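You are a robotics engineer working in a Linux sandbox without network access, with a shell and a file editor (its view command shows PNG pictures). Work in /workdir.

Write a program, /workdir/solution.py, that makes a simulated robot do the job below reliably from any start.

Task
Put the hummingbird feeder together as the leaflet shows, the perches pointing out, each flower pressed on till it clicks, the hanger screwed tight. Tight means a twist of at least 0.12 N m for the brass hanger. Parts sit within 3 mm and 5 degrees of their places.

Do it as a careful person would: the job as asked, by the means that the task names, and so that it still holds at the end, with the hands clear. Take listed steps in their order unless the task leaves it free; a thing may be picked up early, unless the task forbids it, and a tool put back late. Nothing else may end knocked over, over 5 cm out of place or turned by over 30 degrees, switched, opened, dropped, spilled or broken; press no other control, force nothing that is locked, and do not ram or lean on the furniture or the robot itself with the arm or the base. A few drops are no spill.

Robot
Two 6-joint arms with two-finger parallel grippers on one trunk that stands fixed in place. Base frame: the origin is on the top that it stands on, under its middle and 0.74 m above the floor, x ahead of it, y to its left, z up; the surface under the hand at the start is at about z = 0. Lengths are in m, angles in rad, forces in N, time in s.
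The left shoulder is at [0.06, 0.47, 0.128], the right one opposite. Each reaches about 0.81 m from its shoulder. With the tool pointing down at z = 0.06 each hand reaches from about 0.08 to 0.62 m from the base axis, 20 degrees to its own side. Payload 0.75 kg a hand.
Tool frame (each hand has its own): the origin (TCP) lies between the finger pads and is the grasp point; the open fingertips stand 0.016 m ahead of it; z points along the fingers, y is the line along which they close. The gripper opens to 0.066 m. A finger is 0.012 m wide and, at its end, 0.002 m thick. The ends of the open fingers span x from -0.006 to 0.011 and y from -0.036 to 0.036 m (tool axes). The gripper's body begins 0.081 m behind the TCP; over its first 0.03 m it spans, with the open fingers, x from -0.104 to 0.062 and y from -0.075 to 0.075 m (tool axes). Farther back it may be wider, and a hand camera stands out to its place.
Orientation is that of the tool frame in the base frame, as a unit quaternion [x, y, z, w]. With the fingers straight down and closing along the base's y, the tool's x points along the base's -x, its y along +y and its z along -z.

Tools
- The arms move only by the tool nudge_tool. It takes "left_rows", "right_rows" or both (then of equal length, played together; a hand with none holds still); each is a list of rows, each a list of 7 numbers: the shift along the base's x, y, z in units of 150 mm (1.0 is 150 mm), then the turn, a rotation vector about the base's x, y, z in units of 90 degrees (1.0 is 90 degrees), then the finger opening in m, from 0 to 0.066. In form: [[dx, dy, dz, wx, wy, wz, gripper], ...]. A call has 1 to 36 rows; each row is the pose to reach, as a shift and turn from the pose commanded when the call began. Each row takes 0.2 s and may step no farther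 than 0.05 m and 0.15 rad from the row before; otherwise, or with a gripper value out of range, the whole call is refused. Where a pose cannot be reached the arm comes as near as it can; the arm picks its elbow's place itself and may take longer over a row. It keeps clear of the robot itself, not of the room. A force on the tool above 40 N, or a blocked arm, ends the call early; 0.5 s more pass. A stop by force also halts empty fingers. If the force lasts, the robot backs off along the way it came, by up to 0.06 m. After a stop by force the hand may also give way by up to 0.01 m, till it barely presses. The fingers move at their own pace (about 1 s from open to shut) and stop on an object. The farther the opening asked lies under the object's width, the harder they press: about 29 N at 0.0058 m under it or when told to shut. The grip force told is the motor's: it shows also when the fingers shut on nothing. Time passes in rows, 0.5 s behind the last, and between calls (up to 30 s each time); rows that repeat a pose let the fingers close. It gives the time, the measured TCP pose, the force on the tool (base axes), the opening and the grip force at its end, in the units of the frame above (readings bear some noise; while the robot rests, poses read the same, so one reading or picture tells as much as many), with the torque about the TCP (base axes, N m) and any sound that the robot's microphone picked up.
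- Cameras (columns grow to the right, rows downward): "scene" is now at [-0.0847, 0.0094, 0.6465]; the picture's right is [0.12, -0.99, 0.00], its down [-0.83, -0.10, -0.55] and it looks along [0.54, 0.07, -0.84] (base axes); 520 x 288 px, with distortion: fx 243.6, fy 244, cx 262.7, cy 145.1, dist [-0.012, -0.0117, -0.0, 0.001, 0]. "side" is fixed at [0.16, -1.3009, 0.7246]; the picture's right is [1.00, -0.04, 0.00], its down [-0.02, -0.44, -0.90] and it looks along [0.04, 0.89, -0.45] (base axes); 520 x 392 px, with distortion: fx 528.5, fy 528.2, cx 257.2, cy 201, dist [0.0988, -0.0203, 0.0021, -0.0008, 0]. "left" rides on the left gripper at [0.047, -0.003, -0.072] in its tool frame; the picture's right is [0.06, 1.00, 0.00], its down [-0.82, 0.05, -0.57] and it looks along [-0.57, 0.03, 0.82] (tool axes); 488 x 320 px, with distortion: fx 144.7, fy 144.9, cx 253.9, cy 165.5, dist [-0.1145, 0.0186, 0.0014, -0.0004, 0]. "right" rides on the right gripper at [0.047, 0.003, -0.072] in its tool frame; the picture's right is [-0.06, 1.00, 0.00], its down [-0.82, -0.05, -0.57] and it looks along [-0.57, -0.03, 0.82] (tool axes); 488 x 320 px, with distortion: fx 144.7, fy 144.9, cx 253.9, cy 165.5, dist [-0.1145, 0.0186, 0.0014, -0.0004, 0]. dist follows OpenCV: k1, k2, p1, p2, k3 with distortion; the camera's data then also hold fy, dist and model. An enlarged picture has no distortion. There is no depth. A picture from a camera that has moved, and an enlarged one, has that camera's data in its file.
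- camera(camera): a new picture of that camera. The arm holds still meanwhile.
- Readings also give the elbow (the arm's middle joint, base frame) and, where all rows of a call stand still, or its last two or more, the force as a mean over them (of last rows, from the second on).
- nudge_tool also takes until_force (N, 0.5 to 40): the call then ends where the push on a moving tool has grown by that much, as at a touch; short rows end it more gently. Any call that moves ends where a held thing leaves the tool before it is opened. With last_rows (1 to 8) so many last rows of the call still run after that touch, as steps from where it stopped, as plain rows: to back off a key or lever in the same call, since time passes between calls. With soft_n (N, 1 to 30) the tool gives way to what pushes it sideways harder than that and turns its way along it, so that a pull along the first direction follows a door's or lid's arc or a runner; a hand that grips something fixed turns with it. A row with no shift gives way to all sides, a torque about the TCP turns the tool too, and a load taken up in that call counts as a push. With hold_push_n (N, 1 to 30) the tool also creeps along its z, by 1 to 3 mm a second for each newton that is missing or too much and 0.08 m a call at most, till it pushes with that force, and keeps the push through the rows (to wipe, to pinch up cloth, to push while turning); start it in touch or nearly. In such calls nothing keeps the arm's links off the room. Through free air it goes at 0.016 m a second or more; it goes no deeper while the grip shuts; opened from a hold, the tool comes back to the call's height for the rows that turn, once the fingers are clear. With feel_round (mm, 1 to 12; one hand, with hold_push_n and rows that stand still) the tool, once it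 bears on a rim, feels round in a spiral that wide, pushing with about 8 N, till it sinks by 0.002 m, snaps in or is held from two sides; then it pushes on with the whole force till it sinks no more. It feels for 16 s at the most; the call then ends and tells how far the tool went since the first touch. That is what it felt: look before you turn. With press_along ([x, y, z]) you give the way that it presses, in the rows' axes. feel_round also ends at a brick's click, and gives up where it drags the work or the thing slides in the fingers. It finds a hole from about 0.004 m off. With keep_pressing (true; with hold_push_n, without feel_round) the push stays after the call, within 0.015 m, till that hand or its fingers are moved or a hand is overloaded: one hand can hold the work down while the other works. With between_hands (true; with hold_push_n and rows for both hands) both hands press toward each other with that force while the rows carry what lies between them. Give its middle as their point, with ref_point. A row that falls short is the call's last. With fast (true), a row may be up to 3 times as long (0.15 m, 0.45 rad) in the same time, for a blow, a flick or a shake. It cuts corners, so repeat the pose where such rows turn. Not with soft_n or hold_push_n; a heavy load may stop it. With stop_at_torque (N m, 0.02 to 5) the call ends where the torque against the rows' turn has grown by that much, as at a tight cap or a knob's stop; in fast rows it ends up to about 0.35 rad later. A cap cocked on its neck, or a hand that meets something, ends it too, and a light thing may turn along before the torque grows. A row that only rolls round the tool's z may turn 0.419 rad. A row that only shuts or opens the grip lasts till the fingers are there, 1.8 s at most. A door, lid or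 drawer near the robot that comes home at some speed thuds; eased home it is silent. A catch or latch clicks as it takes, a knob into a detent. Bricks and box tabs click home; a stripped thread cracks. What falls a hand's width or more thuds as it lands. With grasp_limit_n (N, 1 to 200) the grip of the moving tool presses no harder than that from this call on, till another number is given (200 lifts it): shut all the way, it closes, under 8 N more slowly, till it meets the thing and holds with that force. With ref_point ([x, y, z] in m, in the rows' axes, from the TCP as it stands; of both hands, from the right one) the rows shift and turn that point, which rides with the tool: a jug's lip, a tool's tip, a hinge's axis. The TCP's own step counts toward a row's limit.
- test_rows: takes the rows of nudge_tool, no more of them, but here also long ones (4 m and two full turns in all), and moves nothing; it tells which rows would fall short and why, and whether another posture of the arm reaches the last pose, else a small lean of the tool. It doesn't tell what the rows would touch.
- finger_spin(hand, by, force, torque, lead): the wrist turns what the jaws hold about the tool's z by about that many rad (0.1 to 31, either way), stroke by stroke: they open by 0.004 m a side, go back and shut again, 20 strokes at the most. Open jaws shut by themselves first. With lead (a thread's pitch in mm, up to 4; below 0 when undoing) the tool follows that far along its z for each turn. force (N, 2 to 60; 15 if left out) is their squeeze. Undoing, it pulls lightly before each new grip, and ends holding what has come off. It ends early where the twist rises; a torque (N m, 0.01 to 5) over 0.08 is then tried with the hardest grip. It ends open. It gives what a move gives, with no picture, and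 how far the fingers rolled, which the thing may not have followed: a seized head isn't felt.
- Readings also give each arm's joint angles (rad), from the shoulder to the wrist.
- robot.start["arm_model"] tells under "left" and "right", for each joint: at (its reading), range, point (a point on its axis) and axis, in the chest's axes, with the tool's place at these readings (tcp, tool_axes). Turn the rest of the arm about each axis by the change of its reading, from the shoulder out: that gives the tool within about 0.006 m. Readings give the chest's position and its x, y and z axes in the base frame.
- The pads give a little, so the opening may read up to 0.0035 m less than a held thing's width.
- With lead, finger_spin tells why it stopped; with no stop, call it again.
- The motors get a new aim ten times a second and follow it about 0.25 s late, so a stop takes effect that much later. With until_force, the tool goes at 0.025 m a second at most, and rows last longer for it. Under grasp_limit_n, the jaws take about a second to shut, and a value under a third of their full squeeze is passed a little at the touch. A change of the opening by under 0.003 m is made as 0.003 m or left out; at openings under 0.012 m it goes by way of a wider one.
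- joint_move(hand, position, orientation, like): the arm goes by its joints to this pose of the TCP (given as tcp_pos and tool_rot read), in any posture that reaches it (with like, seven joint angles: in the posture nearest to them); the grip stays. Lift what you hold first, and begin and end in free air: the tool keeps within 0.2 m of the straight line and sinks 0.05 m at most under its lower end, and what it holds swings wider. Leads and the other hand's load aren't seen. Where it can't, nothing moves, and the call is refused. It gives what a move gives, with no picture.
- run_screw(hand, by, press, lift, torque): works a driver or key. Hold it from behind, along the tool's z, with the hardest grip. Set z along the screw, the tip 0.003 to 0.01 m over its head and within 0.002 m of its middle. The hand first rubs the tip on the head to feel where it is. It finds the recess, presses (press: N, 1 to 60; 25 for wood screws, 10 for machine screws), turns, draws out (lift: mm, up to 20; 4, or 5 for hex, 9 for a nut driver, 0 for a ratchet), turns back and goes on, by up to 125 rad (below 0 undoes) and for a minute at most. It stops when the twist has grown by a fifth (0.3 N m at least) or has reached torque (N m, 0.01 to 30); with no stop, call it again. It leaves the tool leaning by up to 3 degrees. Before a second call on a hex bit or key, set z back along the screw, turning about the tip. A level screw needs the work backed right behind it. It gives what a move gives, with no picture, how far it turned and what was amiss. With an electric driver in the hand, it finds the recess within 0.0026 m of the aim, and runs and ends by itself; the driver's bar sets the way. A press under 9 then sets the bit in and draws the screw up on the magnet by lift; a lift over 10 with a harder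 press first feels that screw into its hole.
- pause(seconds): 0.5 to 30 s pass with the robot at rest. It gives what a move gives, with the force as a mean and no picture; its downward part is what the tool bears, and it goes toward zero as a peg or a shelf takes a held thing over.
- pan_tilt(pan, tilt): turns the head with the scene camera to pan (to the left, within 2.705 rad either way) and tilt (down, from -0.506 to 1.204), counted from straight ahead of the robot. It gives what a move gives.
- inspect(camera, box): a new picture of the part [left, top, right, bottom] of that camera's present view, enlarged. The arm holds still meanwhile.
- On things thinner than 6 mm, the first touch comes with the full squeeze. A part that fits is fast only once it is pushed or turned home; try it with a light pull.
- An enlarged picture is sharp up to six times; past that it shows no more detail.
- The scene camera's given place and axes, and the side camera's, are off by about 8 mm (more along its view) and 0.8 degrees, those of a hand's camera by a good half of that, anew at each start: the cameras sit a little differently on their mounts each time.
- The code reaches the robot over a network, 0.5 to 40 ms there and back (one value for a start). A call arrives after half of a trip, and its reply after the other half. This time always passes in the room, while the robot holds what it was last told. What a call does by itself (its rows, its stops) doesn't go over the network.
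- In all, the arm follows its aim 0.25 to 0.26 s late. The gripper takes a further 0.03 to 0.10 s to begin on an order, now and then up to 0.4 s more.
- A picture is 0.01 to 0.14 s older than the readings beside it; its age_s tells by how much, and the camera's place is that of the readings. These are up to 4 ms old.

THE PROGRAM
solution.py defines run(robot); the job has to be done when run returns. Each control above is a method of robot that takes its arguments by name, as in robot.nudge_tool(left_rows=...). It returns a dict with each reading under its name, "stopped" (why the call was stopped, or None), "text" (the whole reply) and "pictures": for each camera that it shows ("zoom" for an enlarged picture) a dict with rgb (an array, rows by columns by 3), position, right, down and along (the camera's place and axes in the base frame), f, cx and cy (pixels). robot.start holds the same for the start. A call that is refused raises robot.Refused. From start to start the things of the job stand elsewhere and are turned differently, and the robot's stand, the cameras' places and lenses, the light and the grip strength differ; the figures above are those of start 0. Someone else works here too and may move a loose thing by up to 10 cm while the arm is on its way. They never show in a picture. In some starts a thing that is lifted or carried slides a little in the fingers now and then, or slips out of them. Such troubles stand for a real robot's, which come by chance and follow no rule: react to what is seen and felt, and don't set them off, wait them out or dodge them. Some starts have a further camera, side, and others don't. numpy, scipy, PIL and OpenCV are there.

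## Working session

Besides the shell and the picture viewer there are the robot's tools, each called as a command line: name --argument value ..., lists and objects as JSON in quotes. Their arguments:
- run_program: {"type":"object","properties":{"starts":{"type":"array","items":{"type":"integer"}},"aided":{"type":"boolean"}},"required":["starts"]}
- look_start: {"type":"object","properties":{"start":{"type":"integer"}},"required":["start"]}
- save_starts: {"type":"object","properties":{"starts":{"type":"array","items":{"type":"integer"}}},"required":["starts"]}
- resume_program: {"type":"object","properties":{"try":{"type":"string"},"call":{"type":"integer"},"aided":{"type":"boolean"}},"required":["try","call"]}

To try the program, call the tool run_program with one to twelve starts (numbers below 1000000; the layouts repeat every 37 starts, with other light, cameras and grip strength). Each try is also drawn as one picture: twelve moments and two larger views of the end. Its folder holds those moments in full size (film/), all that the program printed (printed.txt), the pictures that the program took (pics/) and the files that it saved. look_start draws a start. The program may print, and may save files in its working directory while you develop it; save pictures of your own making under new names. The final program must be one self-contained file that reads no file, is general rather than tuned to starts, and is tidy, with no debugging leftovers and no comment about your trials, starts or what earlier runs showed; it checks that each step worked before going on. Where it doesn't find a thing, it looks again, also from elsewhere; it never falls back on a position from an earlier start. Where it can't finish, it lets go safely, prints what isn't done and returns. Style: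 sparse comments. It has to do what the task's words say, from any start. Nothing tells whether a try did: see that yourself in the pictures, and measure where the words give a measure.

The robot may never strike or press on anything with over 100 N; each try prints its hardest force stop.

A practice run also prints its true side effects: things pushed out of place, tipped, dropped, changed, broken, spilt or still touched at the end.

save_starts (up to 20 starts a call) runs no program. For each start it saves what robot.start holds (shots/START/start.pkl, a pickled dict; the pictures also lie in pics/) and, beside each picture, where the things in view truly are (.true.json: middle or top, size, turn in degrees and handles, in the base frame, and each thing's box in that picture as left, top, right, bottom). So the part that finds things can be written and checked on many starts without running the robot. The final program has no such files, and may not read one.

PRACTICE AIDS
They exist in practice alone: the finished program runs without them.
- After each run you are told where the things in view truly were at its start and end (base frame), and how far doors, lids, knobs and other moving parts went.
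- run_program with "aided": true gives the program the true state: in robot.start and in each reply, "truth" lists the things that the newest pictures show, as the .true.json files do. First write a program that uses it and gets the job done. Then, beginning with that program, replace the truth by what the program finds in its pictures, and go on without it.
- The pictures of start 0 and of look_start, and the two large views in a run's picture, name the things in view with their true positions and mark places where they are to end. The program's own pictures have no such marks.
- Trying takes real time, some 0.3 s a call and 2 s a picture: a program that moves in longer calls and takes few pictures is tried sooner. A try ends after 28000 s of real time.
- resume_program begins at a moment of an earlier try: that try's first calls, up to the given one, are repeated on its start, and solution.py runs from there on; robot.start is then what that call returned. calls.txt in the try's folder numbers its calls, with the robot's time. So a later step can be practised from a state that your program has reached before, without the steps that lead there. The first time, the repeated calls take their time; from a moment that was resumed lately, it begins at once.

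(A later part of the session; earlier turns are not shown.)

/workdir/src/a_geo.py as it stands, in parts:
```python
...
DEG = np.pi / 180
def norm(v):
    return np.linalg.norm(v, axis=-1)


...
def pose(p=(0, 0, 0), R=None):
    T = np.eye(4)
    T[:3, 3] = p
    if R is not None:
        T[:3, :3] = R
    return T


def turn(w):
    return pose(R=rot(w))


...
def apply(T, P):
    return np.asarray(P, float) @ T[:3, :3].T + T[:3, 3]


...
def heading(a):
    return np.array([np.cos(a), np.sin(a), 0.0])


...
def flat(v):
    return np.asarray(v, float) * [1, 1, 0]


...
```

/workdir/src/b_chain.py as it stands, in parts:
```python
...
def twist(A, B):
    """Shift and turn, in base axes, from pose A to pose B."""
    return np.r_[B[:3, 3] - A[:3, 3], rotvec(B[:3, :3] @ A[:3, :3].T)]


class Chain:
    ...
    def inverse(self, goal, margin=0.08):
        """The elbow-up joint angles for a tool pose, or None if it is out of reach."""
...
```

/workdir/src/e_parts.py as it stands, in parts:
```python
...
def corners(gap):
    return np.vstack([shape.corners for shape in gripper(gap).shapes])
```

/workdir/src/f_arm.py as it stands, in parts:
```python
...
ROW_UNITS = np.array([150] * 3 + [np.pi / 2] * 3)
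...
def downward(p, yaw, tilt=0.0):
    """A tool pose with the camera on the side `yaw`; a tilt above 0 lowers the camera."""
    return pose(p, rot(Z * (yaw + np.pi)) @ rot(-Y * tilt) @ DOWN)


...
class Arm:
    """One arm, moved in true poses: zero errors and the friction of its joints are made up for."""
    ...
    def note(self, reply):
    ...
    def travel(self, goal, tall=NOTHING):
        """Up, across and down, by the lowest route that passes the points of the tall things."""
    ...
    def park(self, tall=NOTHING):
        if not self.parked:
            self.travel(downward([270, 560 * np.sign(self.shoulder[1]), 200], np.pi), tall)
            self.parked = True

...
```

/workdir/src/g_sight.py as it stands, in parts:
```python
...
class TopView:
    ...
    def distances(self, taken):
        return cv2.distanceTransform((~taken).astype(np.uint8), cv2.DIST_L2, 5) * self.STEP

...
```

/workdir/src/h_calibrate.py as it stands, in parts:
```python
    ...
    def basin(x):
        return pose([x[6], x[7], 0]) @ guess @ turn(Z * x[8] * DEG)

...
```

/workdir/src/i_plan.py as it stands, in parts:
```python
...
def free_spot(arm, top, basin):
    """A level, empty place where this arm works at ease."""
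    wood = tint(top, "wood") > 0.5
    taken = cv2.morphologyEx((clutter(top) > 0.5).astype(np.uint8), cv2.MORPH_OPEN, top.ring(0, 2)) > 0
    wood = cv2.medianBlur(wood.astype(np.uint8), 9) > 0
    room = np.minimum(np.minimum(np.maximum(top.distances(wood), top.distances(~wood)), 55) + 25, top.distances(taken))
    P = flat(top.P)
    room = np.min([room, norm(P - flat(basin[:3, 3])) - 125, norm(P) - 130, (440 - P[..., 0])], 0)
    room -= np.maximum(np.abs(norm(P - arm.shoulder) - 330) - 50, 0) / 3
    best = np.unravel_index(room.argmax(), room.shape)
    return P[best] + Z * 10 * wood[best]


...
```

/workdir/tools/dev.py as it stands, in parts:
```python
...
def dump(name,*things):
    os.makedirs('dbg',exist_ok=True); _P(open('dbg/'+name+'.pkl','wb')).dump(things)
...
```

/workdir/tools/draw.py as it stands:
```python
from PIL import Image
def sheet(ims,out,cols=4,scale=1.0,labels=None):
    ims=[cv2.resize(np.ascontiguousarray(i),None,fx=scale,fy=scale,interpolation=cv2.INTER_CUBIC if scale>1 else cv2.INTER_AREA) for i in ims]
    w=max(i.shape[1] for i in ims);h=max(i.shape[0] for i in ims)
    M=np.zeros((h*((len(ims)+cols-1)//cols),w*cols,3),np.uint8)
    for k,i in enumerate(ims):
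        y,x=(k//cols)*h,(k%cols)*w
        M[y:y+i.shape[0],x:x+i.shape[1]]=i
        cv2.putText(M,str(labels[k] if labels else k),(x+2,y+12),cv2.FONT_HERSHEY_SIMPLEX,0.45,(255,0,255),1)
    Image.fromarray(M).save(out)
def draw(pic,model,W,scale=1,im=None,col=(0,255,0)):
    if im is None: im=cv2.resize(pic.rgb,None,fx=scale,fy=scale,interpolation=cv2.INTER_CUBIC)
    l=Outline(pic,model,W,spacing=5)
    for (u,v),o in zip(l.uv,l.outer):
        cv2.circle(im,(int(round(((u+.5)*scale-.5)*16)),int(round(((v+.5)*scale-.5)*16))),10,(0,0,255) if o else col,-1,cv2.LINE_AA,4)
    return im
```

```bash
cd /workdir && cat tools/dev.py tools/dbg.py tools/lib.py tools/b.sh tools/build.py tools/truth.py scratch/exp.py; cat scratch/t8.py; ls runs
```

```text
import pickle, time, os, glob, io, sys, traceback
np.set_printoptions(precision=1,suppress=True,linewidth=200)
exec(open('/workdir/tools/draw.py').read())
class Spy:
    def __init__(s,robot): s.r=robot; s.start=robot.start; s.Refused=robot.Refused; s.n=0; s.t=robot.start['t']; s.last=robot.start; s.truth={}; s.tests=0
    def __getattr__(s,k):
        f=getattr(s.r,k)
        def call(**kw):
            r=f(**kw); s.n+=1
            if 't' in r: s.t=r['t']; s.last=r
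            if 'truth' in r and k in('inspect','camera'): s.truth=r['truth']
            if k=='test_rows': s.tests+=1; return r
            for line in r['text'].split('\n'):
                if line.strip() and k not in('inspect','camera') and not re.match(r'(left|right)_(tcp|tool|contact|torque|finger|joint|elbow|mean)|t:|chest|head|picture|zoom|scene|truth',line): log('   >>',k,line[:400])
            return r
        return call
def log(*a): print('[%4d %5.0f]'%(SPY.n,SPY.t),*a,flush=True)
class _P(pickle.Pickler):
    def persistent_id(s,o):
        if isinstance(o,Spy): return 'robot'
        if isinstance(o,Kind): return [k for k,v in globals().items() if v is o][0]
        if isinstance(o,type) and o.__name__ in globals() and globals()[o.__name__] is o and o.__module__==Spy.__module__: return o.__name__
class _U(pickle.Unpickler):
    def persistent_load(s,k): return SPY if k=='robot' else globals()[k]
def dump(name,*things):
    os.makedirs('dbg',exist_ok=True); _P(open('dbg/'+name+'.pkl','wb')).dump(things)
def checkpoint(state,name):
    os.makedirs('/workdir/scratch/ck',exist_ok=True)
    r=SPY.pause(seconds=0.5)
    _P(open('/workdir/scratch/ck/%.1f_%s.pkl'%(SPY.t,'_'.join(map(str,r['left_tcp_pos']))),'wb')).dump((state,name,SPY.n))
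    log('CHECKPOINT',name,'call',SPY.n,'t',SPY.t)
def restore():
    if SPY.start['t']==0: return None,None
    key=np.r_[SPY.t/100,SPY.start['left_tcp_pos']]
    def far(f):
        v=np.array(list(map(float,os.path.basename(f)[:-4].split('_')))); v[0]/=100
        return np.linalg.norm(v-key)
    f=min(glob.glob('/workdir/scratch/ck/*.pkl'),key=far); print('restore',f,far(f))
    state,name,SPY.n=_U(open(f,'rb')).load()
    for arm in state.arms: q=arm.q; arm.note(SPY.start); arm.aim+=arm.q-q
    return state,name
NSHOW=[0]
def show(pic,tag,*fits):
    os.makedirs('dbg',exist_ok=True); im=pic.rgb.copy()
    for model,W in fits:
        try: draw(pic,model,W,1,im)
        except Exception: pass
    NSHOW[0]+=1; Image.fromarray(im).save('dbg/%03d_%s.jpg'%(NSHOW[0],tag.replace(' ','')),quality=92); return '#%d'%NSHOW[0]
def keep(tag,*things):
    things=list(things)
    for k,p in enumerate(things):
        if isinstance(p,Picture): p=things[k]=copy.copy(p); p.smooth=None; p.tints={}
    dump('%03d_%s'%(NSHOW[0],tag.replace(' ','')),*things)
def fmt(W): return '%s tilt %.0f@%.0f yaw %.0f'%(W[:3,3],angle(W[:3,2],Z)/DEG,bearing(W[:,2])/DEG,bearing(W[:,0])/DEG)
def rel(A,B): return difference(A,B)/np.r_[1,1,1,DEG,DEG,DEG]
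def ffmt(f): return 'score %.2f/%.2f share %.2f'%(f.score,f.inner,f.share)
def after(owner,name):
    def deco(g):
        f=getattr(owner,name) if owner else globals()[name]
        def h(*a,**k):
            t=time.process_time(); r=f(*a,**k); g(r,*a,**k)
            if time.process_time()-t>4 and not owner: log('   slow',name,'%.1f'%(time.process_time()-t))
            return r
        setattr(owner,name,h) if owner else globals().__setitem__(name,h)
    return deco
def spy(robot):
    global SPY
    SPY=Spy(robot); return SPY
def truth_near(p,name):
    T=[t for t in (SPY.truth.get('things',[]) if isinstance(SPY.truth,dict) else SPY.truth) if name in t['name']]
    return min(T,key=lambda t:norm(np.array(t['centre'])*1000-p)) if T else None
@after(None,'identify')
def _(f,pic,kind,at,floors):
    log('identify',kind.name,at[:2],show(pic,'id_'+kind.name,*([(kind.model,f.W)] if f else [])),*((ffmt(f),fmt(f.W)) if f else ('NONE',))); keep('id',pic,kind,at,floors)
@after(None,'follow_part')
def _(f,pic,kind,W,spread=4):
    log('  follow',kind.name,show(pic,'fo_'+kind.name,(kind.model,f.W)),ffmt(f),rel(W,f.W)); keep('fo',pic,kind,W,spread)
@after(None,'fit_load')
def _(f,pic,load):
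    d=twist(load.H,inv(pic.tool)@f.W)
    log('  held',show(pic,'held_'+load.kind.name,(f.model,f.W)),ffmt(f),'hold moved',apply(inv(pic.tool)@f.W,load.point)-apply(load.H,load.point),d[3:]/DEG); keep('held',pic,load)
@after(Job,'fit_feeder')
def _(f,job,pic,at=None):
    log('  feeder',show(pic,'feeder',(f.model,f.W)),ffmt(f),fmt(f.W) if job.basin is None or at is not None else rel(job.basin,f.W)); keep('feeder',pic,job.basin,job.placed,at)
@after(None,'sight_basin')
def _(f,pic,basin,sure): show(pic,'cal',(f.model,f.W)); f.score<0.75 and log('  cal view',NSHOW,ffmt(f))
@after(None,'solve_offsets')
def _(r,arm,sights,guess): arm.dev=r[1]
@after(None,'calibrate')
def _(B,arm,guess): log('calibrated',arm.hand,arm.offsets/DEG,fmt(B),'misfits',arm.dev,'mount',rel(arm.told_mount,arm.mount))
@after(Job,'survey')
def _(r,job):
    os.makedirs('dbg',exist_ok=True); NSHOW[0]+=1; Image.fromarray(job.top.smooth[::-1,::-1].astype(np.uint8)).save('dbg/%03d_top.jpg'%NSHOW[0],quality=92); keep('top',*job.pics,job.seen); log('survey #%d'%NSHOW[0])
@after(Job,'choose')
def _(r,job,arm,kind,fit,aims):
    g=r[0]; T=g.tool(fit.W); log('  grasp',arm.hand,r[1].__name__,'width',g.hold.width,'pitch %.0f tilt %.0f side %.0f skew'%(angle(g.H[:3,2],-Z)/DEG,angle(T[:3,2],-Z)/DEG,camera_side(T)/DEG),rotvec(g.skew)/DEG,'tests',SPY.tests)
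@after(Job,'pick')
def _(r,job,arm,grasp,W): log('  picked gap',arm.gap,'force',arm.reply[arm.hand+'_finger_force'])
@after(Job,'vantage')
def _(V,job,arm,T): log('  vantage',(V[:3,3]-T[:3,3]),'tilt %.0f side %.0f'%(angle(T[:3,2],-Z)/DEG,camera_side(T)/DEG),'at',T[:3,3])
@after(Job,'touch_down')
def _(W,job,arm,T): log('  set down',fmt(W))
@after(None,'basin_site')
def _(W,arms,top,seen): log('site',fmt(seen),'->',W is not None and fmt(W))
TRACK=[None]
@after(Arm,'follow')
def _(r,arm,path,free=True):
    if TRACK[0] is not None: TRACK[1].append('%s%s'%('' if free else '!',-arm.miss(TRACK[0]))+('' if free else 'F%.0f'%arm.force[2]))
def tracked(name,pos):
    f=getattr(Job,name)
    def h(job,*a):
        TRACK[:]=[a[pos],[]]
        try: r=f(job,*a); return r
        finally: log('  '+name,' '.join(TRACK[1])); TRACK[:]=[None]
    setattr(Job,name,h)
tracked('lower',1); tracked('seat',1)
def side_shot(P,r,tag,cam='side'):
    if cam in SPY.start['pictures']:
        lens=Picture(SPY.start['pictures'][cam]); pic=enlarged(SPY,cam,lens,lens.pixels(ball(np.array(P),r))); return show(pic,tag)
import sys,glob
from PIL import Image, ImageDraw
run=sys.argv[1]; a,b=(int(v) for v in sys.argv[2].split('-')); cols=int(sys.argv[3]) if len(sys.argv)>3 else 4; scale=float(sys.argv[4]) if len(sys.argv)>4 else 0.8
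fs=[f for f in sorted(glob.glob(f'/workdir/runs/{run}*/dbg/*.jpg')) if a<=int(f.split('/')[-1][:3])<=b and (len(sys.argv)<6 or sys.argv[5] in f)]
w,h=int(490*scale),int(322*scale)
M=Image.new('RGB',(w*cols,h*((len(fs)+cols-1)//cols))); d=ImageDraw.Draw(M)
for k,f in enumerate(fs):
    i=Image.open(f); s=min(w/i.width,h/i.height); M.paste(i.resize((int(i.width*s),int(i.height*s)),Image.LANCZOS),((k%cols)*w,(k//cols)*h)); d.text(((k%cols)*w+2,(k//cols)*h+2),f.split('/')[-1][:-4],fill=(255,0,255))
M.save('/workdir/scratch/a.png'); print(len(fs))
import glob,pickle,sys
for _f in sorted(glob.glob('/workdir/src/[a-y]_*.py')):
    exec(compile(open(_f).read(),_f,'exec'))
np.set_printoptions(precision=2,suppress=True,linewidth=200)
exec(open('/workdir/tools/draw.py').read())
def load(run): return pickle.load(open(glob.glob(f'/workdir/runs/{run}*/log.pkl')[0],'rb'))
def load_ck(pattern):
    class U(pickle.Unpickler):
        def persistent_load(s,k): return None if k=='robot' else globals()[k]
    return U(open(glob.glob('/workdir/scratch/ck/'+pattern+'*')[0],'rb')).load()[0]
cd /workdir && python3 tools/build.py src/[a-y]_*.py tools/dev.py "$@" && python3 -m py_compile solution.py && date
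import sys,glob,re
def source(files):
    return '\n\n'.join(open(f).read() for f in files)
if __name__=='__main__':
    open('/workdir/solution.py','w').write(source(sys.argv[1:]))
import json,glob
def things(s):
    out=[]
    for f in glob.glob(f'/workdir/shots/{s}/pics/*.true.json'):
        for t in json.load(open(f))['things']:
            if not any(o['name']==t['name'] and o['centre']==t['centre'] for o in out): out.append(t)
    return sorted(out,key=lambda t:t['name'])
if __name__=='__main__':
    for s in range(20):
        T=things(s)
        print(s,len(glob.glob(f'/workdir/shots/{s}/pics/*.true.json')),end=': ')
        for t in T:
            c=t['centre']
            print(f"{t['name'].split()[-1][:4]}({c[0]*1000:.0f},{c[1]*1000:.0f},{c[2]*1000:.0f}|{t['yaw']:.0f},{t['tilt']})",end=' ')
        print()
    S={}
    for s in range(20):
        for t in things(s): S.setdefault(t['name'],set()).add(tuple(t['size']))
    print(S)
def click(job,arm,goal,T):
    arm.move(raised(T,5),step=4,free=False)
    for z in (2,-1):
        arm.move(raised(T,z),free=False); log('   z',z,-arm.miss(T),arm.force,arm.clicks)
    for F in (6,10,14,18,22,26,30):
        if arm.clicks: break
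        arm.press(F); log('   F',F,-arm.miss(T),arm.force,arm.clicks)
    arm.clicks=0
    side_shot(T[:3,3],50,'click')
Job.click=click
def run(robot):
    robot=spy(robot); job=Job(robot)
    job.prepare(); checkpoint(job,'prepared')
    for kind in STEPS[:-1]:
        job.step(kind); job.use(None); checkpoint(job,kind.name)
exec(open('/workdir/tools/lib.py').read())
sys.path.insert(0,'/workdir/tools'); from truth import things
import time
for k in [BASIN]+STEPS: print(k.name,len(k.points),round(k.radius),len(grips(k)),sorted({(h.width,round(angle(G[:3,2],-Z)/DEG)) for h,G,c in grips(k)}))
for s in range(0,20,3):
    st=pickle.load(open(f'shots/{s}/start.pkl','rb')); pic=Picture(st['pictures']['scene']); t=time.time()
    top=TopView([pic],*TABLE); T=things(s); line=''
    for k in [BASIN]+STEPS:
        tr=[np.array(t['centre'])*1000 for t in T if k.name in t['name'] and (k is not BASIN or 'nectar' in t['name'])]
        line+=' '+k.name+':'+''.join('+' if any(norm(flat(p-q))<35 for q in tr) else '-' for p in top.spots(k))
    f=search_basin(pic,BASIN.model,top.spots(BASIN)[0],0); t1=time.time()
    class R: start=st
    arms=[Arm(R,'left'),Arm(R,'right')]; site=basin_site(arms,top,f.W)
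    print(s,line,round(f.score,2),f.W[:3,3],round(bearing(f.W[:,0])/DEG),site is not None and (site[:2,3],round(bearing(site[:,0])/DEG)),'%.1f %.1f'%(t1-t,time.time()-t1),free_spot(arms[0],top,f.W),free_spot(arms[1],top,f.W))
002_start1
003_start0
004_start0
005_start0
006_start0
007_start0
008_start0
009_start0
010_start0
011_start0
012_start0
013_start0
014_start0
015_start0
016_start0
017_start0
```

```bash
cd /workdir && python3 - <<'E'
import re
p='src/g_sight.py'; s=open(p).read()
s=s.replace("return cv2.distanceTransform((~taken).astype(np.uint8), cv2.DIST_L2, 5) * self.STEP","return np.minimum(cv2.distanceTransform((~taken).astype(np.uint8), cv2.DIST_L2, 5), 1e3) * self.STEP")
open(p,'w').write(s)
p='src/i_plan.py'; s=open(p).read()
s=s.replace("room = np.min([room, norm(P - flat(basin[:3, 3])) - 125, norm(P) - 130, (440 - P[..., 0])], 0)",
"room = np.min([room, norm(P - flat(basin[:3, 3])) - 135, norm(P) - 150, 450 - P[..., 0], P[..., 0] - 120,\n                   480 - np.abs(P[..., 1])], 0)")
open(p,'w').write(s)
E
python3 scratch/t8.py 2>&1 | tail -8; sh tools/b.sh scratch/exp.py
```

```text
hanger 362 69 30 [(24, 0), (24, 12), (24, 24), (24, 36), (24, 48), (24, 60), (24, 72), (24, 84), (24, 96), (24, 108), (24, 120), (24, 132), (24, 144), (24, 156), (24, 168), (24, 180)]
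0  basin:+------- perch:++++-+++ gasket:+ cover:+- bee guard:------+- flower:++++--++ ant moat:++ hanger:-------- 1.0 [195.92  66.63  12.4 ] 4 (array([180.,  50.]), -41) 1.4 0.5 [378.5 262.   10. ] [ 381.5 -405.5    0. ]
3  basin:+------- perch:++++++-+ gasket:+ cover:+- bee guard:---+-+-- flower:++-++-+- ant moat:++ hanger:-------- 1.0 [248.11  -7.43   5.26] -3 (array([180., -10.]), -48) 1.2 0.6 [390.5 419.5   0. ] [ 332. -398.    0.]
6  basin:+------- perch:++-++++- gasket:+ cover:+ bee guard:-------- flower:+-++++-- ant moat:+ hanger:-------- 1.0 [312.4   -5.88  16.91] 14 (array([210.,  10.]), 44) 1.1 0.6 [389.  419.5   0. ] [ 371.  -429.5    0. ]
9  basin:+------- perch:++++++++ gasket:+ cover:+ bee guard:-++----- flower:+++-+-+- ant moat:++ hanger:-------- 1.0 [344.25 124.41  13.26] -4 (array([300., 100.]), -26) 1.2 0.6 [392. 319.  10.] [ 377.  -321.5    0. ]
12  basin:+------- perch:++++++-+ gasket:+ cover:+- bee guard:---+---- flower:++-+-+++ ant moat: hanger:-------- 1.0 [294.64  -9.84   4.54] -33 (array([210.,   0.]), -48) 1.2 0.6 [267.5 281.5  10. ] [ 372.5 -396.5    0. ]
15  basin:+------- perch:++++++++ gasket: cover:+- bee guard:-------- flower:++++-+++ ant moat:++ hanger:-------- 1.0 [243.77  65.53  14.05] 52 (array([180.,  50.]), 59) 1.2 0.5 [387.5 268.   10. ] [ 380. -386.    0.]
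18  basin:+------- perch:++++-+++ gasket:+ cover:+ bee guard:+--+---- flower:+++-+-++ ant moat:+- hanger:-------- 1.0 [299.75  46.52  13.28] -2 (array([280.,  50.]), -32) 1.2 0.7 [374.  269.5  10. ] [ 383. -404.    0.]
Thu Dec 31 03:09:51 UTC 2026
```

run_program --starts '[0]'

```text
start 0: the program crashed; ended at 464 s after 919 calls; force stops 0; side effects: none; picture: runs/018_start0/film.png
truly, at the start (base frame, m): nectar basin middle [0.201, 0.066, 0.047], turned 49.0 degrees; feeder perch middle [0.188, 0.275, 0.018], turned -79.0 degrees; feeder perch middle [0.157, 0.366, 0.013], turned -83.0 degrees; feeder perch middle [0.268, 0.243, 0.018], turned 90.0 degrees; feeder perch middle [0.219, 0.363, 0.018], turned 8.0 degrees; basin gasket middle [0.391, 0.264, 0.015], turned -90.0 degrees; feeder cover middle [0.394, -0.262, 0.027], turned 5.0 degrees; bee guard middle [0.347, -0.094, 0.023], turned -14.0 degrees; bee guard middle [0.409, -0.082, 0.013], turned -71.0 degrees; bee guard middle [0.283, -0.195, 0.023], turned -50.0 degrees; bee guard middle [0.283, -0.297, 0.023], turned 88.0 degrees; ant moat middle [0.355, 0.382, 0.023], turned -90.0 degrees; feeder flower middle [0.157, -0.08, 0.011], turned 173.0 degrees; feeder flower middle [0.135, -0.159, 0.011], turned -98.0 degrees; feeder flower middle [0.15, -0.263, 0.014], turned -83.0 degrees; feeder flower middle [0.184, -0.343, 0.014], turned 8.0 degrees
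truly, at the end (base frame, m): nectar basin middle [0.244, 0.046, 0.047], turned 12.0 degrees; feeder perch middle [0.162, 0.098, 0.016], turned 148.0 degrees; feeder perch middle [0.157, 0.366, 0.013], turned -83.0 degrees; feeder perch middle [0.296, 0.127, 0.016], turned 58.0 degrees; feeder perch middle [0.219, 0.363, 0.018], turned 8.0 degrees; basin gasket middle [0.391, 0.264, 0.015], turned -90.0 degrees; feeder cover middle [0.394, -0.262, 0.027], turned 5.0 degrees; bee guard middle [0.347, -0.094, 0.023], turned -14.0 degrees; bee guard middle [0.409, -0.082, 0.013], turned -71.0 degrees; bee guard middle [0.283, -0.195, 0.023], turned -50.0 degrees; bee guard middle [0.283, -0.297, 0.023], turned 88.0 degrees; ant moat middle [0.355, 0.382, 0.023], turned -90.0 degrees; feeder flower middle [0.157, -0.08, 0.011], turned 173.0 degrees; feeder flower middle [0.135, -0.159, 0.011], turned -98.0 degrees; feeder flower middle [0.15, -0.263, 0.014], turned -83.0 degrees; feeder flower middle [0.184, -0.343, 0.014], turned 8.0 degrees
 fingers do not get round the perch
[ 861   443]    >> nudge_tool left joints allow a turn about the tool's z of: [0.175, -0.698]
[ 862   444]    >> nudge_tool left joints allow a turn about the tool's z of: [2.793, -3.142]
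[ 864   447]    >> nudge_tool left joints allow a turn about the tool's z of: [2.618, -3.491]
[ 869   447]   feeder #88 score 0.98/0.68 share 1.00 [242.   46.7   1.1] tilt 0@-136 yaw -33
[ 869   447] survey #89
[ 871   451]    >> nudge_tool left joints allow a turn about the tool's z of: [2.967, -2.967]
[ 872   451] identify perch [153.2 381.7] #90 score 0.95/0.79 share 1.00 [153.7 377.7   0.5] tilt 16@92 yaw -83
[ 908   451]   grasp left aside width 14.7 pitch 48 tilt 33 side 120 skew [ 13.   0. -20.] tests 534
[ 910   457]    >> nudge_tool left joints allow a turn about the tool's z of: [2.793, -3.142]
[ 911   457]   follow perch #91 score 0.93/0.90 share 0.79 [ 0.3  0.   1.7  1.7 -0.2 -0.7]
[ 912   458]    >> nudge_tool left joints allow a turn about the tool's z of: [2.793, -3.142]
[ 913   459]    >> nudge_tool left joints allow a turn about the tool's z of: [2.793, -3.142]
[ 914   459]    >> nudge_tool left joints allow a turn about the tool's z of: [2.793, -3.142]
[ 915   460]    >> nudge_tool left joints allow a turn about the tool's z of: [2.793, -3.142]
[ 916   461]    >> nudge_tool left joints allow a turn about the tool's z of: [2.793, -3.142]
[ 917   462]    >> nudge_tool left joints allow a turn about the tool's z of: [2.793, -3.142]
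Trying again: the fingers do not get round the perch
[ 918   463]    >> nudge_tool left joints allow a turn about the tool's z of: [2.793, -3.142]
[ 919   464]    >> nudge_tool left joints allow a turn about the tool's z of: [2.793, -3.142]
Traceback (most recent call last):
  File "solution.py", line 1860, in run
    job.step(kind); job.use(None); checkpoint(job,kind.name)
    ~~~~~~~~^^^^^^
  File "solution.py", line 1722, in step
    self.persist(lambda: not self.free_seats(kind), lambda: self.fit_one(kind), 3 * len(kind.seats) + 6)
    ~~~~~~~~~~~~^^^^^^^^^^^^^^^^^^^^^^^^^^^^^^^^^^^^^^^^^^^^^^^^^^^^^^^^^^^^^^^^^^^^^^^^^^^^^^^^^^^^^^^^
  File "solution.py", line 1686, in persist
    raise Trouble("too many attempts have failed")
<run_path>.Trouble: too many attempts have failed
```

```bash
cd /workdir; sed -i 's/scene|truth/scene|truth|(left|right) joints allow/' tools/dev.py; grep -v "joints allow" runs/018_start0/printed.txt | cut -c1-260
```

```text
[  11     7]   feeder #1 score 1.00/0.65 share 1.00 [199.5  66.5   1.2] tilt 0@-20 yaw 4
[  11     7] survey #2
[  36    35] calibrated left [ 0.2  0.1  0.4 -0.8  0.2  2. ] [199.7  67.4   0. ] tilt 0@0 yaw 4 misfits [1.4 1.3 1.5 1.1 1.4 1.  2.3] mount [-0.2  2.3  4.3  0.1  0.2  0.2]
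[  36    35] site [199.5  66.5   1.2] tilt 0@-20 yaw 4 -> [240.  50.   0.] tilt 0@0 yaw -33
[  39    39]   feeder #10 score 1.00/0.66 share 1.00 [ 0.3 -0.1 -0.6 -0.2  0.1  0. ]
[  40    39]   grasp left <lambda> width 16 pitch 0 tilt 0 side 109 skew [0. 0. 0.] tests 9
[  50    48]   picked gap 15.100000000000001 force 29.0
[  57    56]   set down [241.2  48.    0.2] tilt 1@102 yaw -33
[  83    87] calibrated right [ 1.9  0.7 -0.2 -4.4 -0.9  4.1] [241.2  45.3   0.2] tilt 1@102 yaw -32 misfits [2.2 4.3 2.8 4.3 2.7 4.2 4.6] mount [ 1.4  2.9 -2.4 -0.1  0.   0.2]
[  84    88] CHECKPOINT prepared call 84 t 88.3
[  91    93]   feeder #18 score 0.99/0.65 share 1.00 [241.2  47.5   1. ] tilt 0@-24 yaw -33
[  91    93] survey #19
[  94    97] identify perch [184.7 287.2] #20 score 0.94/0.84 share 1.00 [183.6 289.3   8.2] tilt 1@-105 yaw -79
[  96    97]   grasp left goal_for width 14.7 pitch 0 tilt 1 side 101 skew [0. 0. 0.] tests 19
[  99   100]   follow perch #21 score 0.98/0.90 share 0.88 [ 0.2 -0.7  0.9 -0.5 -0.2 -0.4]
[ 106   107]   picked gap 14.3 force 28.8
[ 108   107]   vantage [-21.1  13.4  45. ] tilt 1 side -32 at [169.7  91.2  27.7]
[ 111   112]   held #22 score 0.89/0.74 share 0.60 hold moved [-0.2  0.1 -0.1] [ 0.4 -1.6  0.1]
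[ 112   112]   feeder #23 score 0.98/0.64 share 0.38 [-1.6  2.   0.   0.1  0.2 -0.9]
[ 121   120]   lower [-0.7  0.2 18.8] [-1.1 -0.3 18.8] [-0.   1.  16.4] [ 0.3  0.9 17.5] [-0.  -0.8 18.2] ![-1.2  0.4 11.6]F2 ![-1.1 -0.1  8.4]F3
[ 125   125]   seat ![-0.9 -0.8  1.6]F7 ![-1.  -0.8  1.6]F13 ![-1.  -0.8  1.5]F18 ![-0.8 -0.8  1.1]F22
[ 130   129]   feeder #24 score 0.95/0.74 share 0.46 [ 0.7 -0.2 -0.6  0.   0.2  0.4]
[ 130   129]   follow perch #25 score 0.97/0.92 share 1.00 [0.1 0.2 0.4 0.4 3.3 0.9]
[ 134   135] identify perch [267.2 230.2] #26 score 0.95/0.91 share 1.00 [266.6 231.6  10. ] tilt 3@164 yaw 90
[ 134   135]   grasp left goal_for width 14.7 pitch 0 tilt 3 side -90 skew [0. 0. 0.] tests 26
[ 136   142]   follow perch #27 score 0.98/0.81 share 0.84 [ 0.   1.2 -0.4  3.4 -0.2 -0.5]
[ 140   147]   picked gap 14.3 force 29.3
[ 140   147]   vantage [13.6 21.  45. ] tilt 0 side 237 at [288.5 120.   26.8]
[ 142   149]   held #28 score 0.92/0.80 share 0.64 hold moved [-0.4  0.1  1.1] [ 0.9 -0.8 -0.7]
[ 143   149]   feeder #29 score 0.96/0.62 share 0.30 [-0.8  0.4 -0.1 -0.2  0.2  0. ]
[ 151   158]   lower [ 2.   0.7 20.3] [ 0.4  0.7 17.4] [-0.6  0.3 17.2] [ 0.7 -1.2 18.2] [ 0.5 -0.9 18.1] ![ 0.3 -0.2 11.4]F3 ![ 0.4 -0.3  7.5]F3
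[ 153   160]   seat ![0.5 0.1 2.2]F2 ![0.5 0.2 0.8]F11
[ 157   163]   feeder #30 score 0.93/0.73 share 0.45 [ 0.3  0.1 -0.   0.4 -0.1 -0.3]
[ 157   163]   follow perch #31 score 0.98/0.79 share 1.00 [0.5 0.4 0.2 1.4 1.2 0.6]
[ 160   167] identify perch [153.2 381.7] #32 score 0.97/0.78 share 1.00 [153.1 379.4   5.2] tilt 12@98 yaw -83
[ 179   167]   grasp left goal_for width 14.7 pitch 24 tilt 12 side 117 skew [  0.   0. -20.] tests 46
[ 182   171]   follow perch #33 score 0.98/0.89 share 0.82 [ 0.2  0.7 -4.6  1.3 -1.9 -0.9]
[ 187   176]    >> nudge_tool left hand out of reach, approached as far as the arm can: row 2 (row 2: the arm would meet the robot's body; short by 0.007 m and 0.0 rad)
Trying again: the fingers do not get round the perch
[ 197   182]   feeder #34 score 0.98/0.68 share 1.00 [242.   46.8   1. ] tilt 0@-90 yaw -33
[ 197   182] survey #35
[ 200   186] identify perch [153.2 380.2] #36 score 0.93/0.77 share 1.00 [154.  377.6   0.8] tilt 15@95 yaw -84
[ 230   186]   grasp left goal_for width 14.7 pitch 24 tilt 15 side 118 skew [ 13.   0. -20.] tests 79
[ 233   191]   follow perch #37 score 0.96/0.96 share 0.82 [-0.2 -0.6  1.4  1.1 -0.4  0.1]
[ 236   194]    >> nudge_tool left hand out of reach, approached as far as the arm can: row 3 (row 3: the arm would meet the robot's body; short by 0.007 m and 0.0 rad)
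Trying again: the fingers do not get round the perch
[ 246   200]   feeder #38 score 0.98/0.68 share 1.00 [242.   46.8   1. ] tilt 0@-90 yaw -33
[ 246   200] survey #39
[ 249   204] identify perch [153.2 381.7] #40 score 0.97/0.78 share 1.00 [152.9 379.1   4.2] tilt 13@93 yaw -83
[ 276   204]   grasp left goal_for width 14.7 pitch 24 tilt 16 side -61 skew [-13.   0. -20.] tests 109
[ 281   215]   follow perch #41 score 0.81/0.89 share 1.00 [ 1.   0.3 -2.4  1.  -3.6 -0.9]
[ 284   218]    >> nudge_tool left hand out of reach, approached as far as the arm can: row 1 (row 1: the arm would meet the robot's body; short by 0.005 m and 0.017 rad)
Trying again: the fingers do not get round the perch
[ 294   226]   feeder #42 score 0.98/0.68 share 1.00 [242.   46.7   1. ] tilt 0@-88 yaw -33
[ 294   226] survey #43
[ 297   229] identify perch [153.2 381.7] #44 score 0.97/0.81 share 1.00 [153.9 377.8   1.2] tilt 16@93 yaw -84
[ 326   229]   grasp left goal_for width 14.7 pitch 24 tilt 8 side 116 skew [  0.   0. -20.] tests 142
[ 329   234]   follow perch #45 score 0.97/0.90 share 0.82 [-0.4 -0.1 -0.3  1.4  1.4 -0. ]
[ 333   237]    >> nudge_tool left hand out of reach, approached as far as the arm can: row 1 (row 1: the arm would meet the robot's body; short by 0.004 m and 0.0 rad)
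Trying again: the fingers do not get round the perch
[ 343   243]   feeder #46 score 0.98/0.69 share 1.00 [242.1  46.8   0.9] tilt 0@-95 yaw -33
[ 343   243] survey #47
[ 346   247] identify perch [153.2 381.7] #48 score 0.95/0.82 share 1.00 [153.7 378.    1.9] tilt 15@96 yaw -83
[ 375   247]   grasp left goal_for width 14.7 pitch 24 tilt 9 side 116 skew [  0.   0. -20.] tests 174
[ 378   252]   follow perch #49 score 0.96/0.87 share 0.83 [-0.6  0.  -0.2  1.6  1.4 -0.5]
[ 381   255]    >> nudge_tool left hand out of reach, approached as far as the arm can: row 1 (row 1: the arm would meet the robot's body; short by 0.004 m and 0.0 rad)
Trying again: the fingers do not get round the perch
[ 391   261]   feeder #50 score 0.98/0.69 share 1.00 [242.   46.8   1. ] tilt 0@-80 yaw -33
[ 391   261] survey #51
[ 394   265] identify perch [153.2 381.7] #52 score 0.93/0.76 share 1.00 [153.7 377.9   1.1] tilt 16@93 yaw -83
[ 423   265]   grasp left goal_for width 14.7 pitch 24 tilt 16 side 115 skew [-13.   0. -20.] tests 206
[ 426   270]   follow perch #53 score 0.99/0.88 share 0.81 [0.1 0.  0.2 0.2 0.2 0.1]
[ 427   271]    >> nudge_tool left hand out of reach, approached as far as the arm can: row 3 (row 3: the arm would meet the robot's body; short by 0.007 m and 0.0 rad)
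[ 428   272]    >> nudge_tool left hand out of reach, approached as far as the arm can: row 1 (row 1: the arm would meet the robot's body; short by 0.005 m and 0.0 rad)
[ 429   272]    >> nudge_tool left hand out of reach, approached as far as the arm can: row 1 (row 1: the arm would meet the robot's body; short by 0.003 m and 0.0 rad)
[ 430   273]    >> nudge_tool left hand out of reach, approached as far as the arm can: row 2 (row 2: the arm would meet the robot's body; short by 0.003 m and 0.0 rad)
[ 431   274]    >> nudge_tool left hand out of reach, approached as far as the arm can: row 2 (row 2: the arm would meet the robot's body; short by 0.004 m and 0.017 rad)
Trying again: the fingers do not get round the perch
[ 441   281]   feeder #54 score 0.98/0.68 share 1.00 [242.   46.8   1. ] tilt 0@-80 yaw -33
[ 441   281] survey #55
[ 444   285] identify perch [153.2 381.7] #56 score 0.93/0.82 share 1.00 [153.6 377.5   0.8] tilt 16@92 yaw -83
[ 473   285]   grasp left goal_for width 14.7 pitch 24 tilt 15 side 118 skew [ 13.   0. -20.] tests 238
[ 476   290]   follow perch #57 score 0.98/0.93 share 0.82 [-0.5 -0.4  0.7  1.7  1.4 -0.2]
[ 481   294]    >> nudge_tool left hand out of reach, approached as far as the arm can: row 3 (row 3: the arm would meet the robot's body; short by 0.005 m and 0.0 rad)
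Trying again: the fingers do not get round the perch
[ 491   300]   feeder #58 score 0.98/0.68 share 1.00 [242.   46.8   1. ] tilt 0@-92 yaw -33
[ 491   300] survey #59
[ 494   305] identify perch [153.2 381.7] #60 score 0.95/0.84 share 1.00 [153.6 378.    1.2] tilt 16@92 yaw -83
[ 524   305]   grasp left goal_for width 14.7 pitch 24 tilt 8 side 116 skew [  0.   0. -20.] tests 271
[ 527   310]   follow perch #61 score 0.95/0.95 share 0.84 [-0.7  0.2  0.3  2.3  2.1 -0.5]
[ 532   315]    >> nudge_tool left hand out of reach, approached as far as the arm can: row 3 (row 3: the arm would meet the robot's body; short by 0.006 m and 0.0 rad)
Trying again: the fingers do not get round the perch
[ 542   321]   feeder #62 score 0.98/0.68 share 1.00 [242.1  46.8   0.9] tilt 0@-114 yaw -33
[ 542   321] survey #63
[ 545   325] identify perch [153.2 381.7] #64 score 0.95/0.87 share 1.00 [153.6 378.    1.3] tilt 14@94 yaw -83
[ 571   325]   grasp left goal_for width 14.7 pitch 24 tilt 15 side -61 skew [-13.   0. -20.] tests 300
[ 573   332]    >> nudge_tool left hand out of reach, approached as far as the arm can: row 21 (row 21: the arm would meet the robot's body; short by 0.003 m and 0.087 rad)
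Trying again: the left arm was stopped: it fell short
[ 582   338]   feeder #65 score 0.98/0.68 share 1.00 [242.   46.8   1. ] tilt 0@-92 yaw -33
[ 582   338] survey #66
[ 585   343] identify perch [153.2 381.7] #67 score 0.95/0.73 share 1.00 [154.1 377.6   0.1] tilt 14@94 yaw -83
[ 615   343]   grasp left goal_for width 14.7 pitch 24 tilt 15 side 119 skew [ 13.   0. -20.] tests 333
[ 618   347]   follow perch #68 score 0.96/0.87 share 0.83 [ 0.2 -0.6  1.5  2.  -2.  -0.7]
[ 621   351]    >> nudge_tool left hand out of reach, approached as far as the arm can: row 3 (row 3: the arm would meet the robot's body; short by 0.006 m and 0.0 rad)
Trying again: the fingers do not get round the perch
[ 631   357]   feeder #69 score 0.98/0.68 share 1.00 [242.   46.8   1. ] tilt 0@-87 yaw -33
[ 631   357] survey #70
[ 634   361] identify perch [153.2 381.7] #71 score 0.92/0.80 share 1.00 [153.7 377.7   0.7] tilt 16@91 yaw -83
[ 665   361]   grasp left goal_for width 14.7 pitch 24 tilt 8 side 116 skew [  0.   0. -20.] tests 367
[ 668   366]   follow perch #72 score 0.95/0.89 share 0.81 [-0.5 -0.4  1.9  2.2  3.1 -0.3]
[ 671   368]    >> nudge_tool left hand out of reach, approached as far as the arm can: row 2 (row 2: the arm would meet the robot's body; short by 0.005 m and 0.0 rad)
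Trying again: the fingers do not get round the perch
[ 681   375]   feeder #73 score 0.98/0.68 share 1.00 [242.   46.8   1. ] tilt 0@-85 yaw -33
[ 681   375] survey #74
[ 684   379] identify perch [153.2 381.7] #75 score 0.95/0.87 share 1.00 [153.3 378.6   3.1] tilt 14@93 yaw -83
[ 713   379]   grasp left goal_for width 14.7 pitch 24 tilt 16 side 119 skew [ 13.   0. -20.] tests 399
[ 716   383]   follow perch #76 score 0.98/0.94 share 0.83 [ 0.   0.2 -1.2  2.1 -0.8 -0.8]
[ 720   387]    >> nudge_tool left hand out of reach, approached as far as the arm can: row 3 (row 3: the arm would meet the robot's body; short by 0.006 m and 0.0 rad)
Trying again: the fingers do not get round the perch
[ 730   394]   feeder #77 score 0.98/0.69 share 1.00 [242.   46.8   1. ] tilt 0@-93 yaw -33
[ 730   394] survey #78
[ 733   398] identify perch [153.2 381.7] #79 score 0.94/0.84 share 1.00 [153.1 378.5   3. ] tilt 14@92 yaw -83
[ 760   398]   grasp left goal_for width 14.7 pitch 24 tilt 16 side -61 skew [-13.   0. -20.] tests 429
[ 762   406]    >> nudge_tool left hand out of reach, approached as far as the arm can: row 21 (row 21: the arm would meet the robot's body; short by 0.002 m and 0.07 rad)
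Trying again: the left arm was stopped: it fell short
[ 771   412]   feeder #80 score 0.98/0.68 share 1.00 [242.   46.8   1. ] tilt 0@-101 yaw -33
[ 771   412] survey #81
[ 774   416] identify perch [153.2 381.7] #82 score 0.94/0.85 share 1.00 [153.9 377.4   0.3] tilt 16@93 yaw -83
[ 804   416]   grasp left goal_for width 14.7 pitch 24 tilt 8 side 116 skew [  0.   0. -20.] tests 462
[ 807   421]   follow perch #83 score 0.98/0.91 share 0.83 [-0.3 -0.4  1.   1.   0.4 -0.1]
[ 808   422]    >> nudge_tool left hand out of reach, approached as far as the arm can: row 4 (row 4: the arm would meet the robot's body; short by 0.003 m and 0.0 rad)
[ 810   423]    >> nudge_tool left hand out of reach, approached as far as the arm can: row 1 (row 1: the arm would meet the robot's body; short by 0.004 m and 0.017 rad)
Trying again: the fingers do not get round the perch
[ 820   430]   feeder #84 score 0.98/0.68 share 1.00 [242.   46.8   1. ] tilt 0@-91 yaw -33
[ 820   430] survey #85
[ 823   434] identify perch [153.2 381.7] #86 score 0.96/0.83 share 1.00 [153.8 377.2   0.2] tilt 16@92 yaw -83
[ 853   434]   grasp left goal_for width 14.7 pitch 24 tilt 8 side 116 skew [  0.   0. -20.] tests 495
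[ 856   438]   follow perch #87 score 0.99/0.91 share 0.84 [-0.6  0.2  1.   2.   1.8 -0.4]
[ 859   441]    >> nudge_tool left hand out of reach, approached as far as the arm can: row 1 (row 1: the arm would meet the robot's body; short by 0.004 m and 0.017 rad)
Trying again: the fingers do not get round the perch
[ 869   447]   feeder #88 score 0.98/0.68 share 1.00 [242.   46.7   1.1] tilt 0@-136 yaw -33
[ 869   447] survey #89
[ 872   451] identify perch [153.2 381.7] #90 score 0.95/0.79 share 1.00 [153.7 377.7   0.5] tilt 16@92 yaw -83
[ 908   451]   grasp left aside width 14.7 pitch 48 tilt 33 side 120 skew [ 13.   0. -20.] tests 534
[ 911   457]   follow perch #91 score 0.93/0.90 share 0.79 [ 0.3  0.   1.7  1.7 -0.2 -0.7]
Trying again: the fingers do not get round the perch
Traceback (most recent call last):
  File "solution.py", line 1860, in run
    job.step(kind); job.use(None); checkpoint(job,kind.name)
    ~~~~~~~~^^^^^^
  File "solution.py", line 1722, in step
    self.persist(lambda: not self.free_seats(kind), lambda: self.fit_one(kind), 3 * len(kind.seats) + 6)
    ~~~~~~~~~~~~^^^^^^^^^^^^^^^^^^^^^^^^^^^^^^^^^^^^^^^^^^^^^^^^^^^^^^^^^^^^^^^^^^^^^^^^^^^^^^^^^^^^^^^^
  File "solution.py", line 1686, in persist
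    raise Trouble("too many attempts have failed")
<run_path>.Trouble: too many attempts have failed
```

View /workdir/runs/018_start0/film.png

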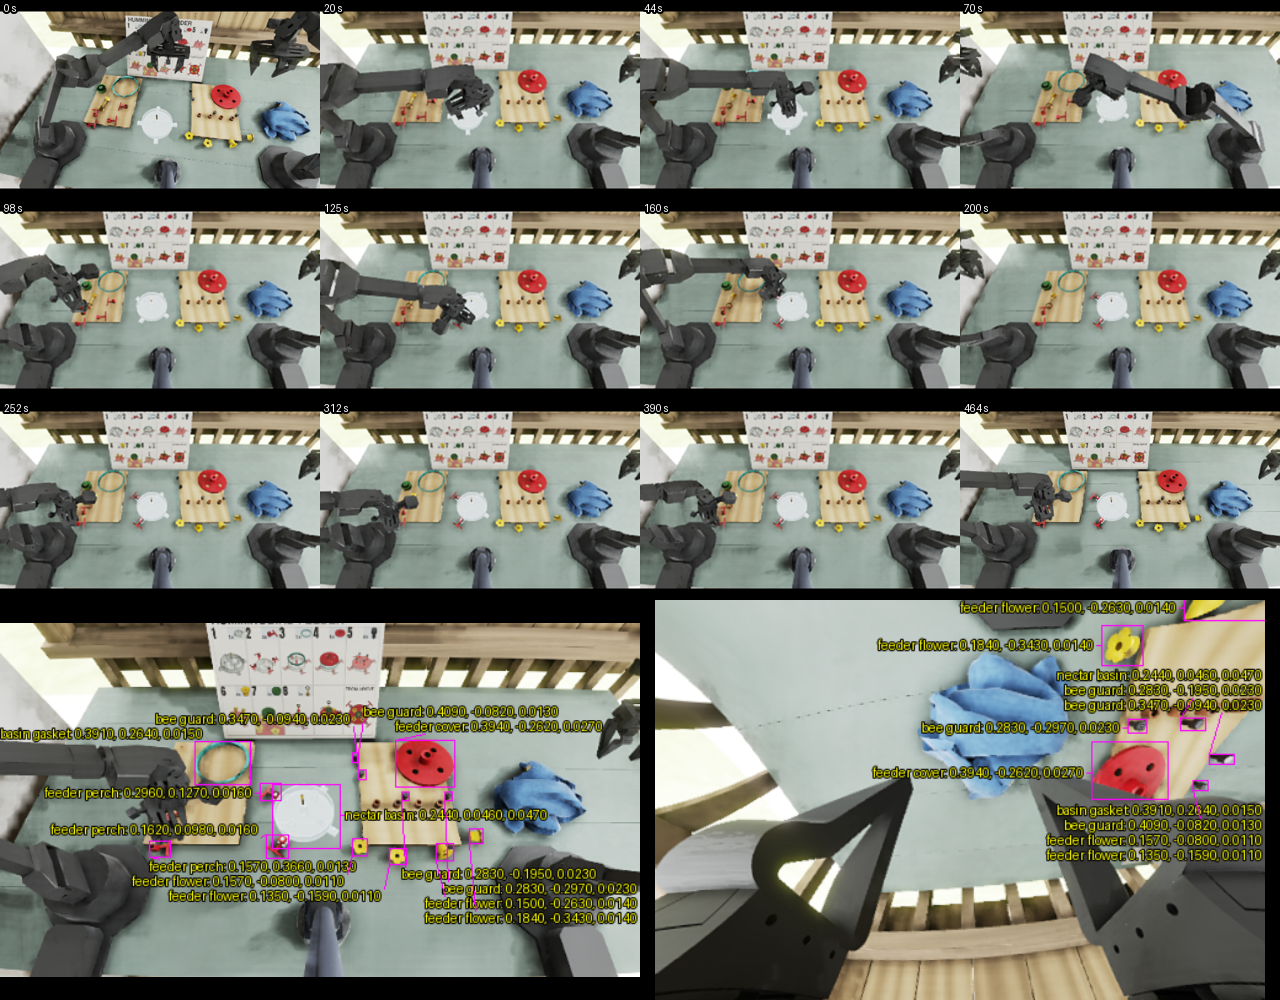

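```bash
cd /workdir && cp scratch/exp.py scratch/exp_main.py && cat > scratch/exp_keep.py <<'E'
def run(robot):
    rng=np.random.default_rng(0); arm=Arm(robot,'left'); right=Arm(robot,'right'); right.park(); out=[]
    for name,centre,n in (('base',np.array([60,470,0.]),700),('post',np.zeros(3),400)):
        stage=downward([290,330,80] if name=='base' else [230,100,80],np.pi*0.75); arm.travel(stage)
        r=robot.joint_move(hand='left',position=list(stage[:3,3]/1000),orientation=list(Rotation.from_matrix(stage[:3,:3]).as_quat())); arm.note(r); print(r['text'])
        count=0
        while count<n:
            b=rng.uniform(-75,-10)*DEG if name=='base' else rng.uniform(-30,70)*DEG
            z=rng.choice([15,25,60,120],p=[.45,.25,.15,.15]); yaw=b+np.pi+rng.uniform(-165,165)*DEG
            T0=downward((0,0,0),yaw,rng.uniform(-45,50)*DEG)@turn(X*rng.normal()*10*DEG)
            rs=np.linspace(240,65,36); Ts=[pose(centre+r*heading(b)+Z*z)@T0 for r in rs]
            qs=[arm.chain.inverse(T) for T in Ts]
            good=next((k for k,q in enumerate(qs) if q is None),36)
            if good<6 or apply(Ts[0],corners(26))[:,2].min()<-8: continue
            rows=[[*twist(stage,T)/ROW_UNITS,0.026] for T in Ts[:good]]
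            try: text=robot.test_rows(left_rows=rows)['text']
            except robot.Refused as e: print('refused',e); continue
            out.append((name,b,Ts[:good],qs[:good],text)); count+=1
            if count<6: print(text)
    pickle.dump(out,open('keep.pkl','wb'))
E
sh tools/b.sh scratch/exp_keep.py; python3 tools/dbg.py 018 90-91 2 1.3
```

```text
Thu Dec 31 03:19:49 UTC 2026
2
```

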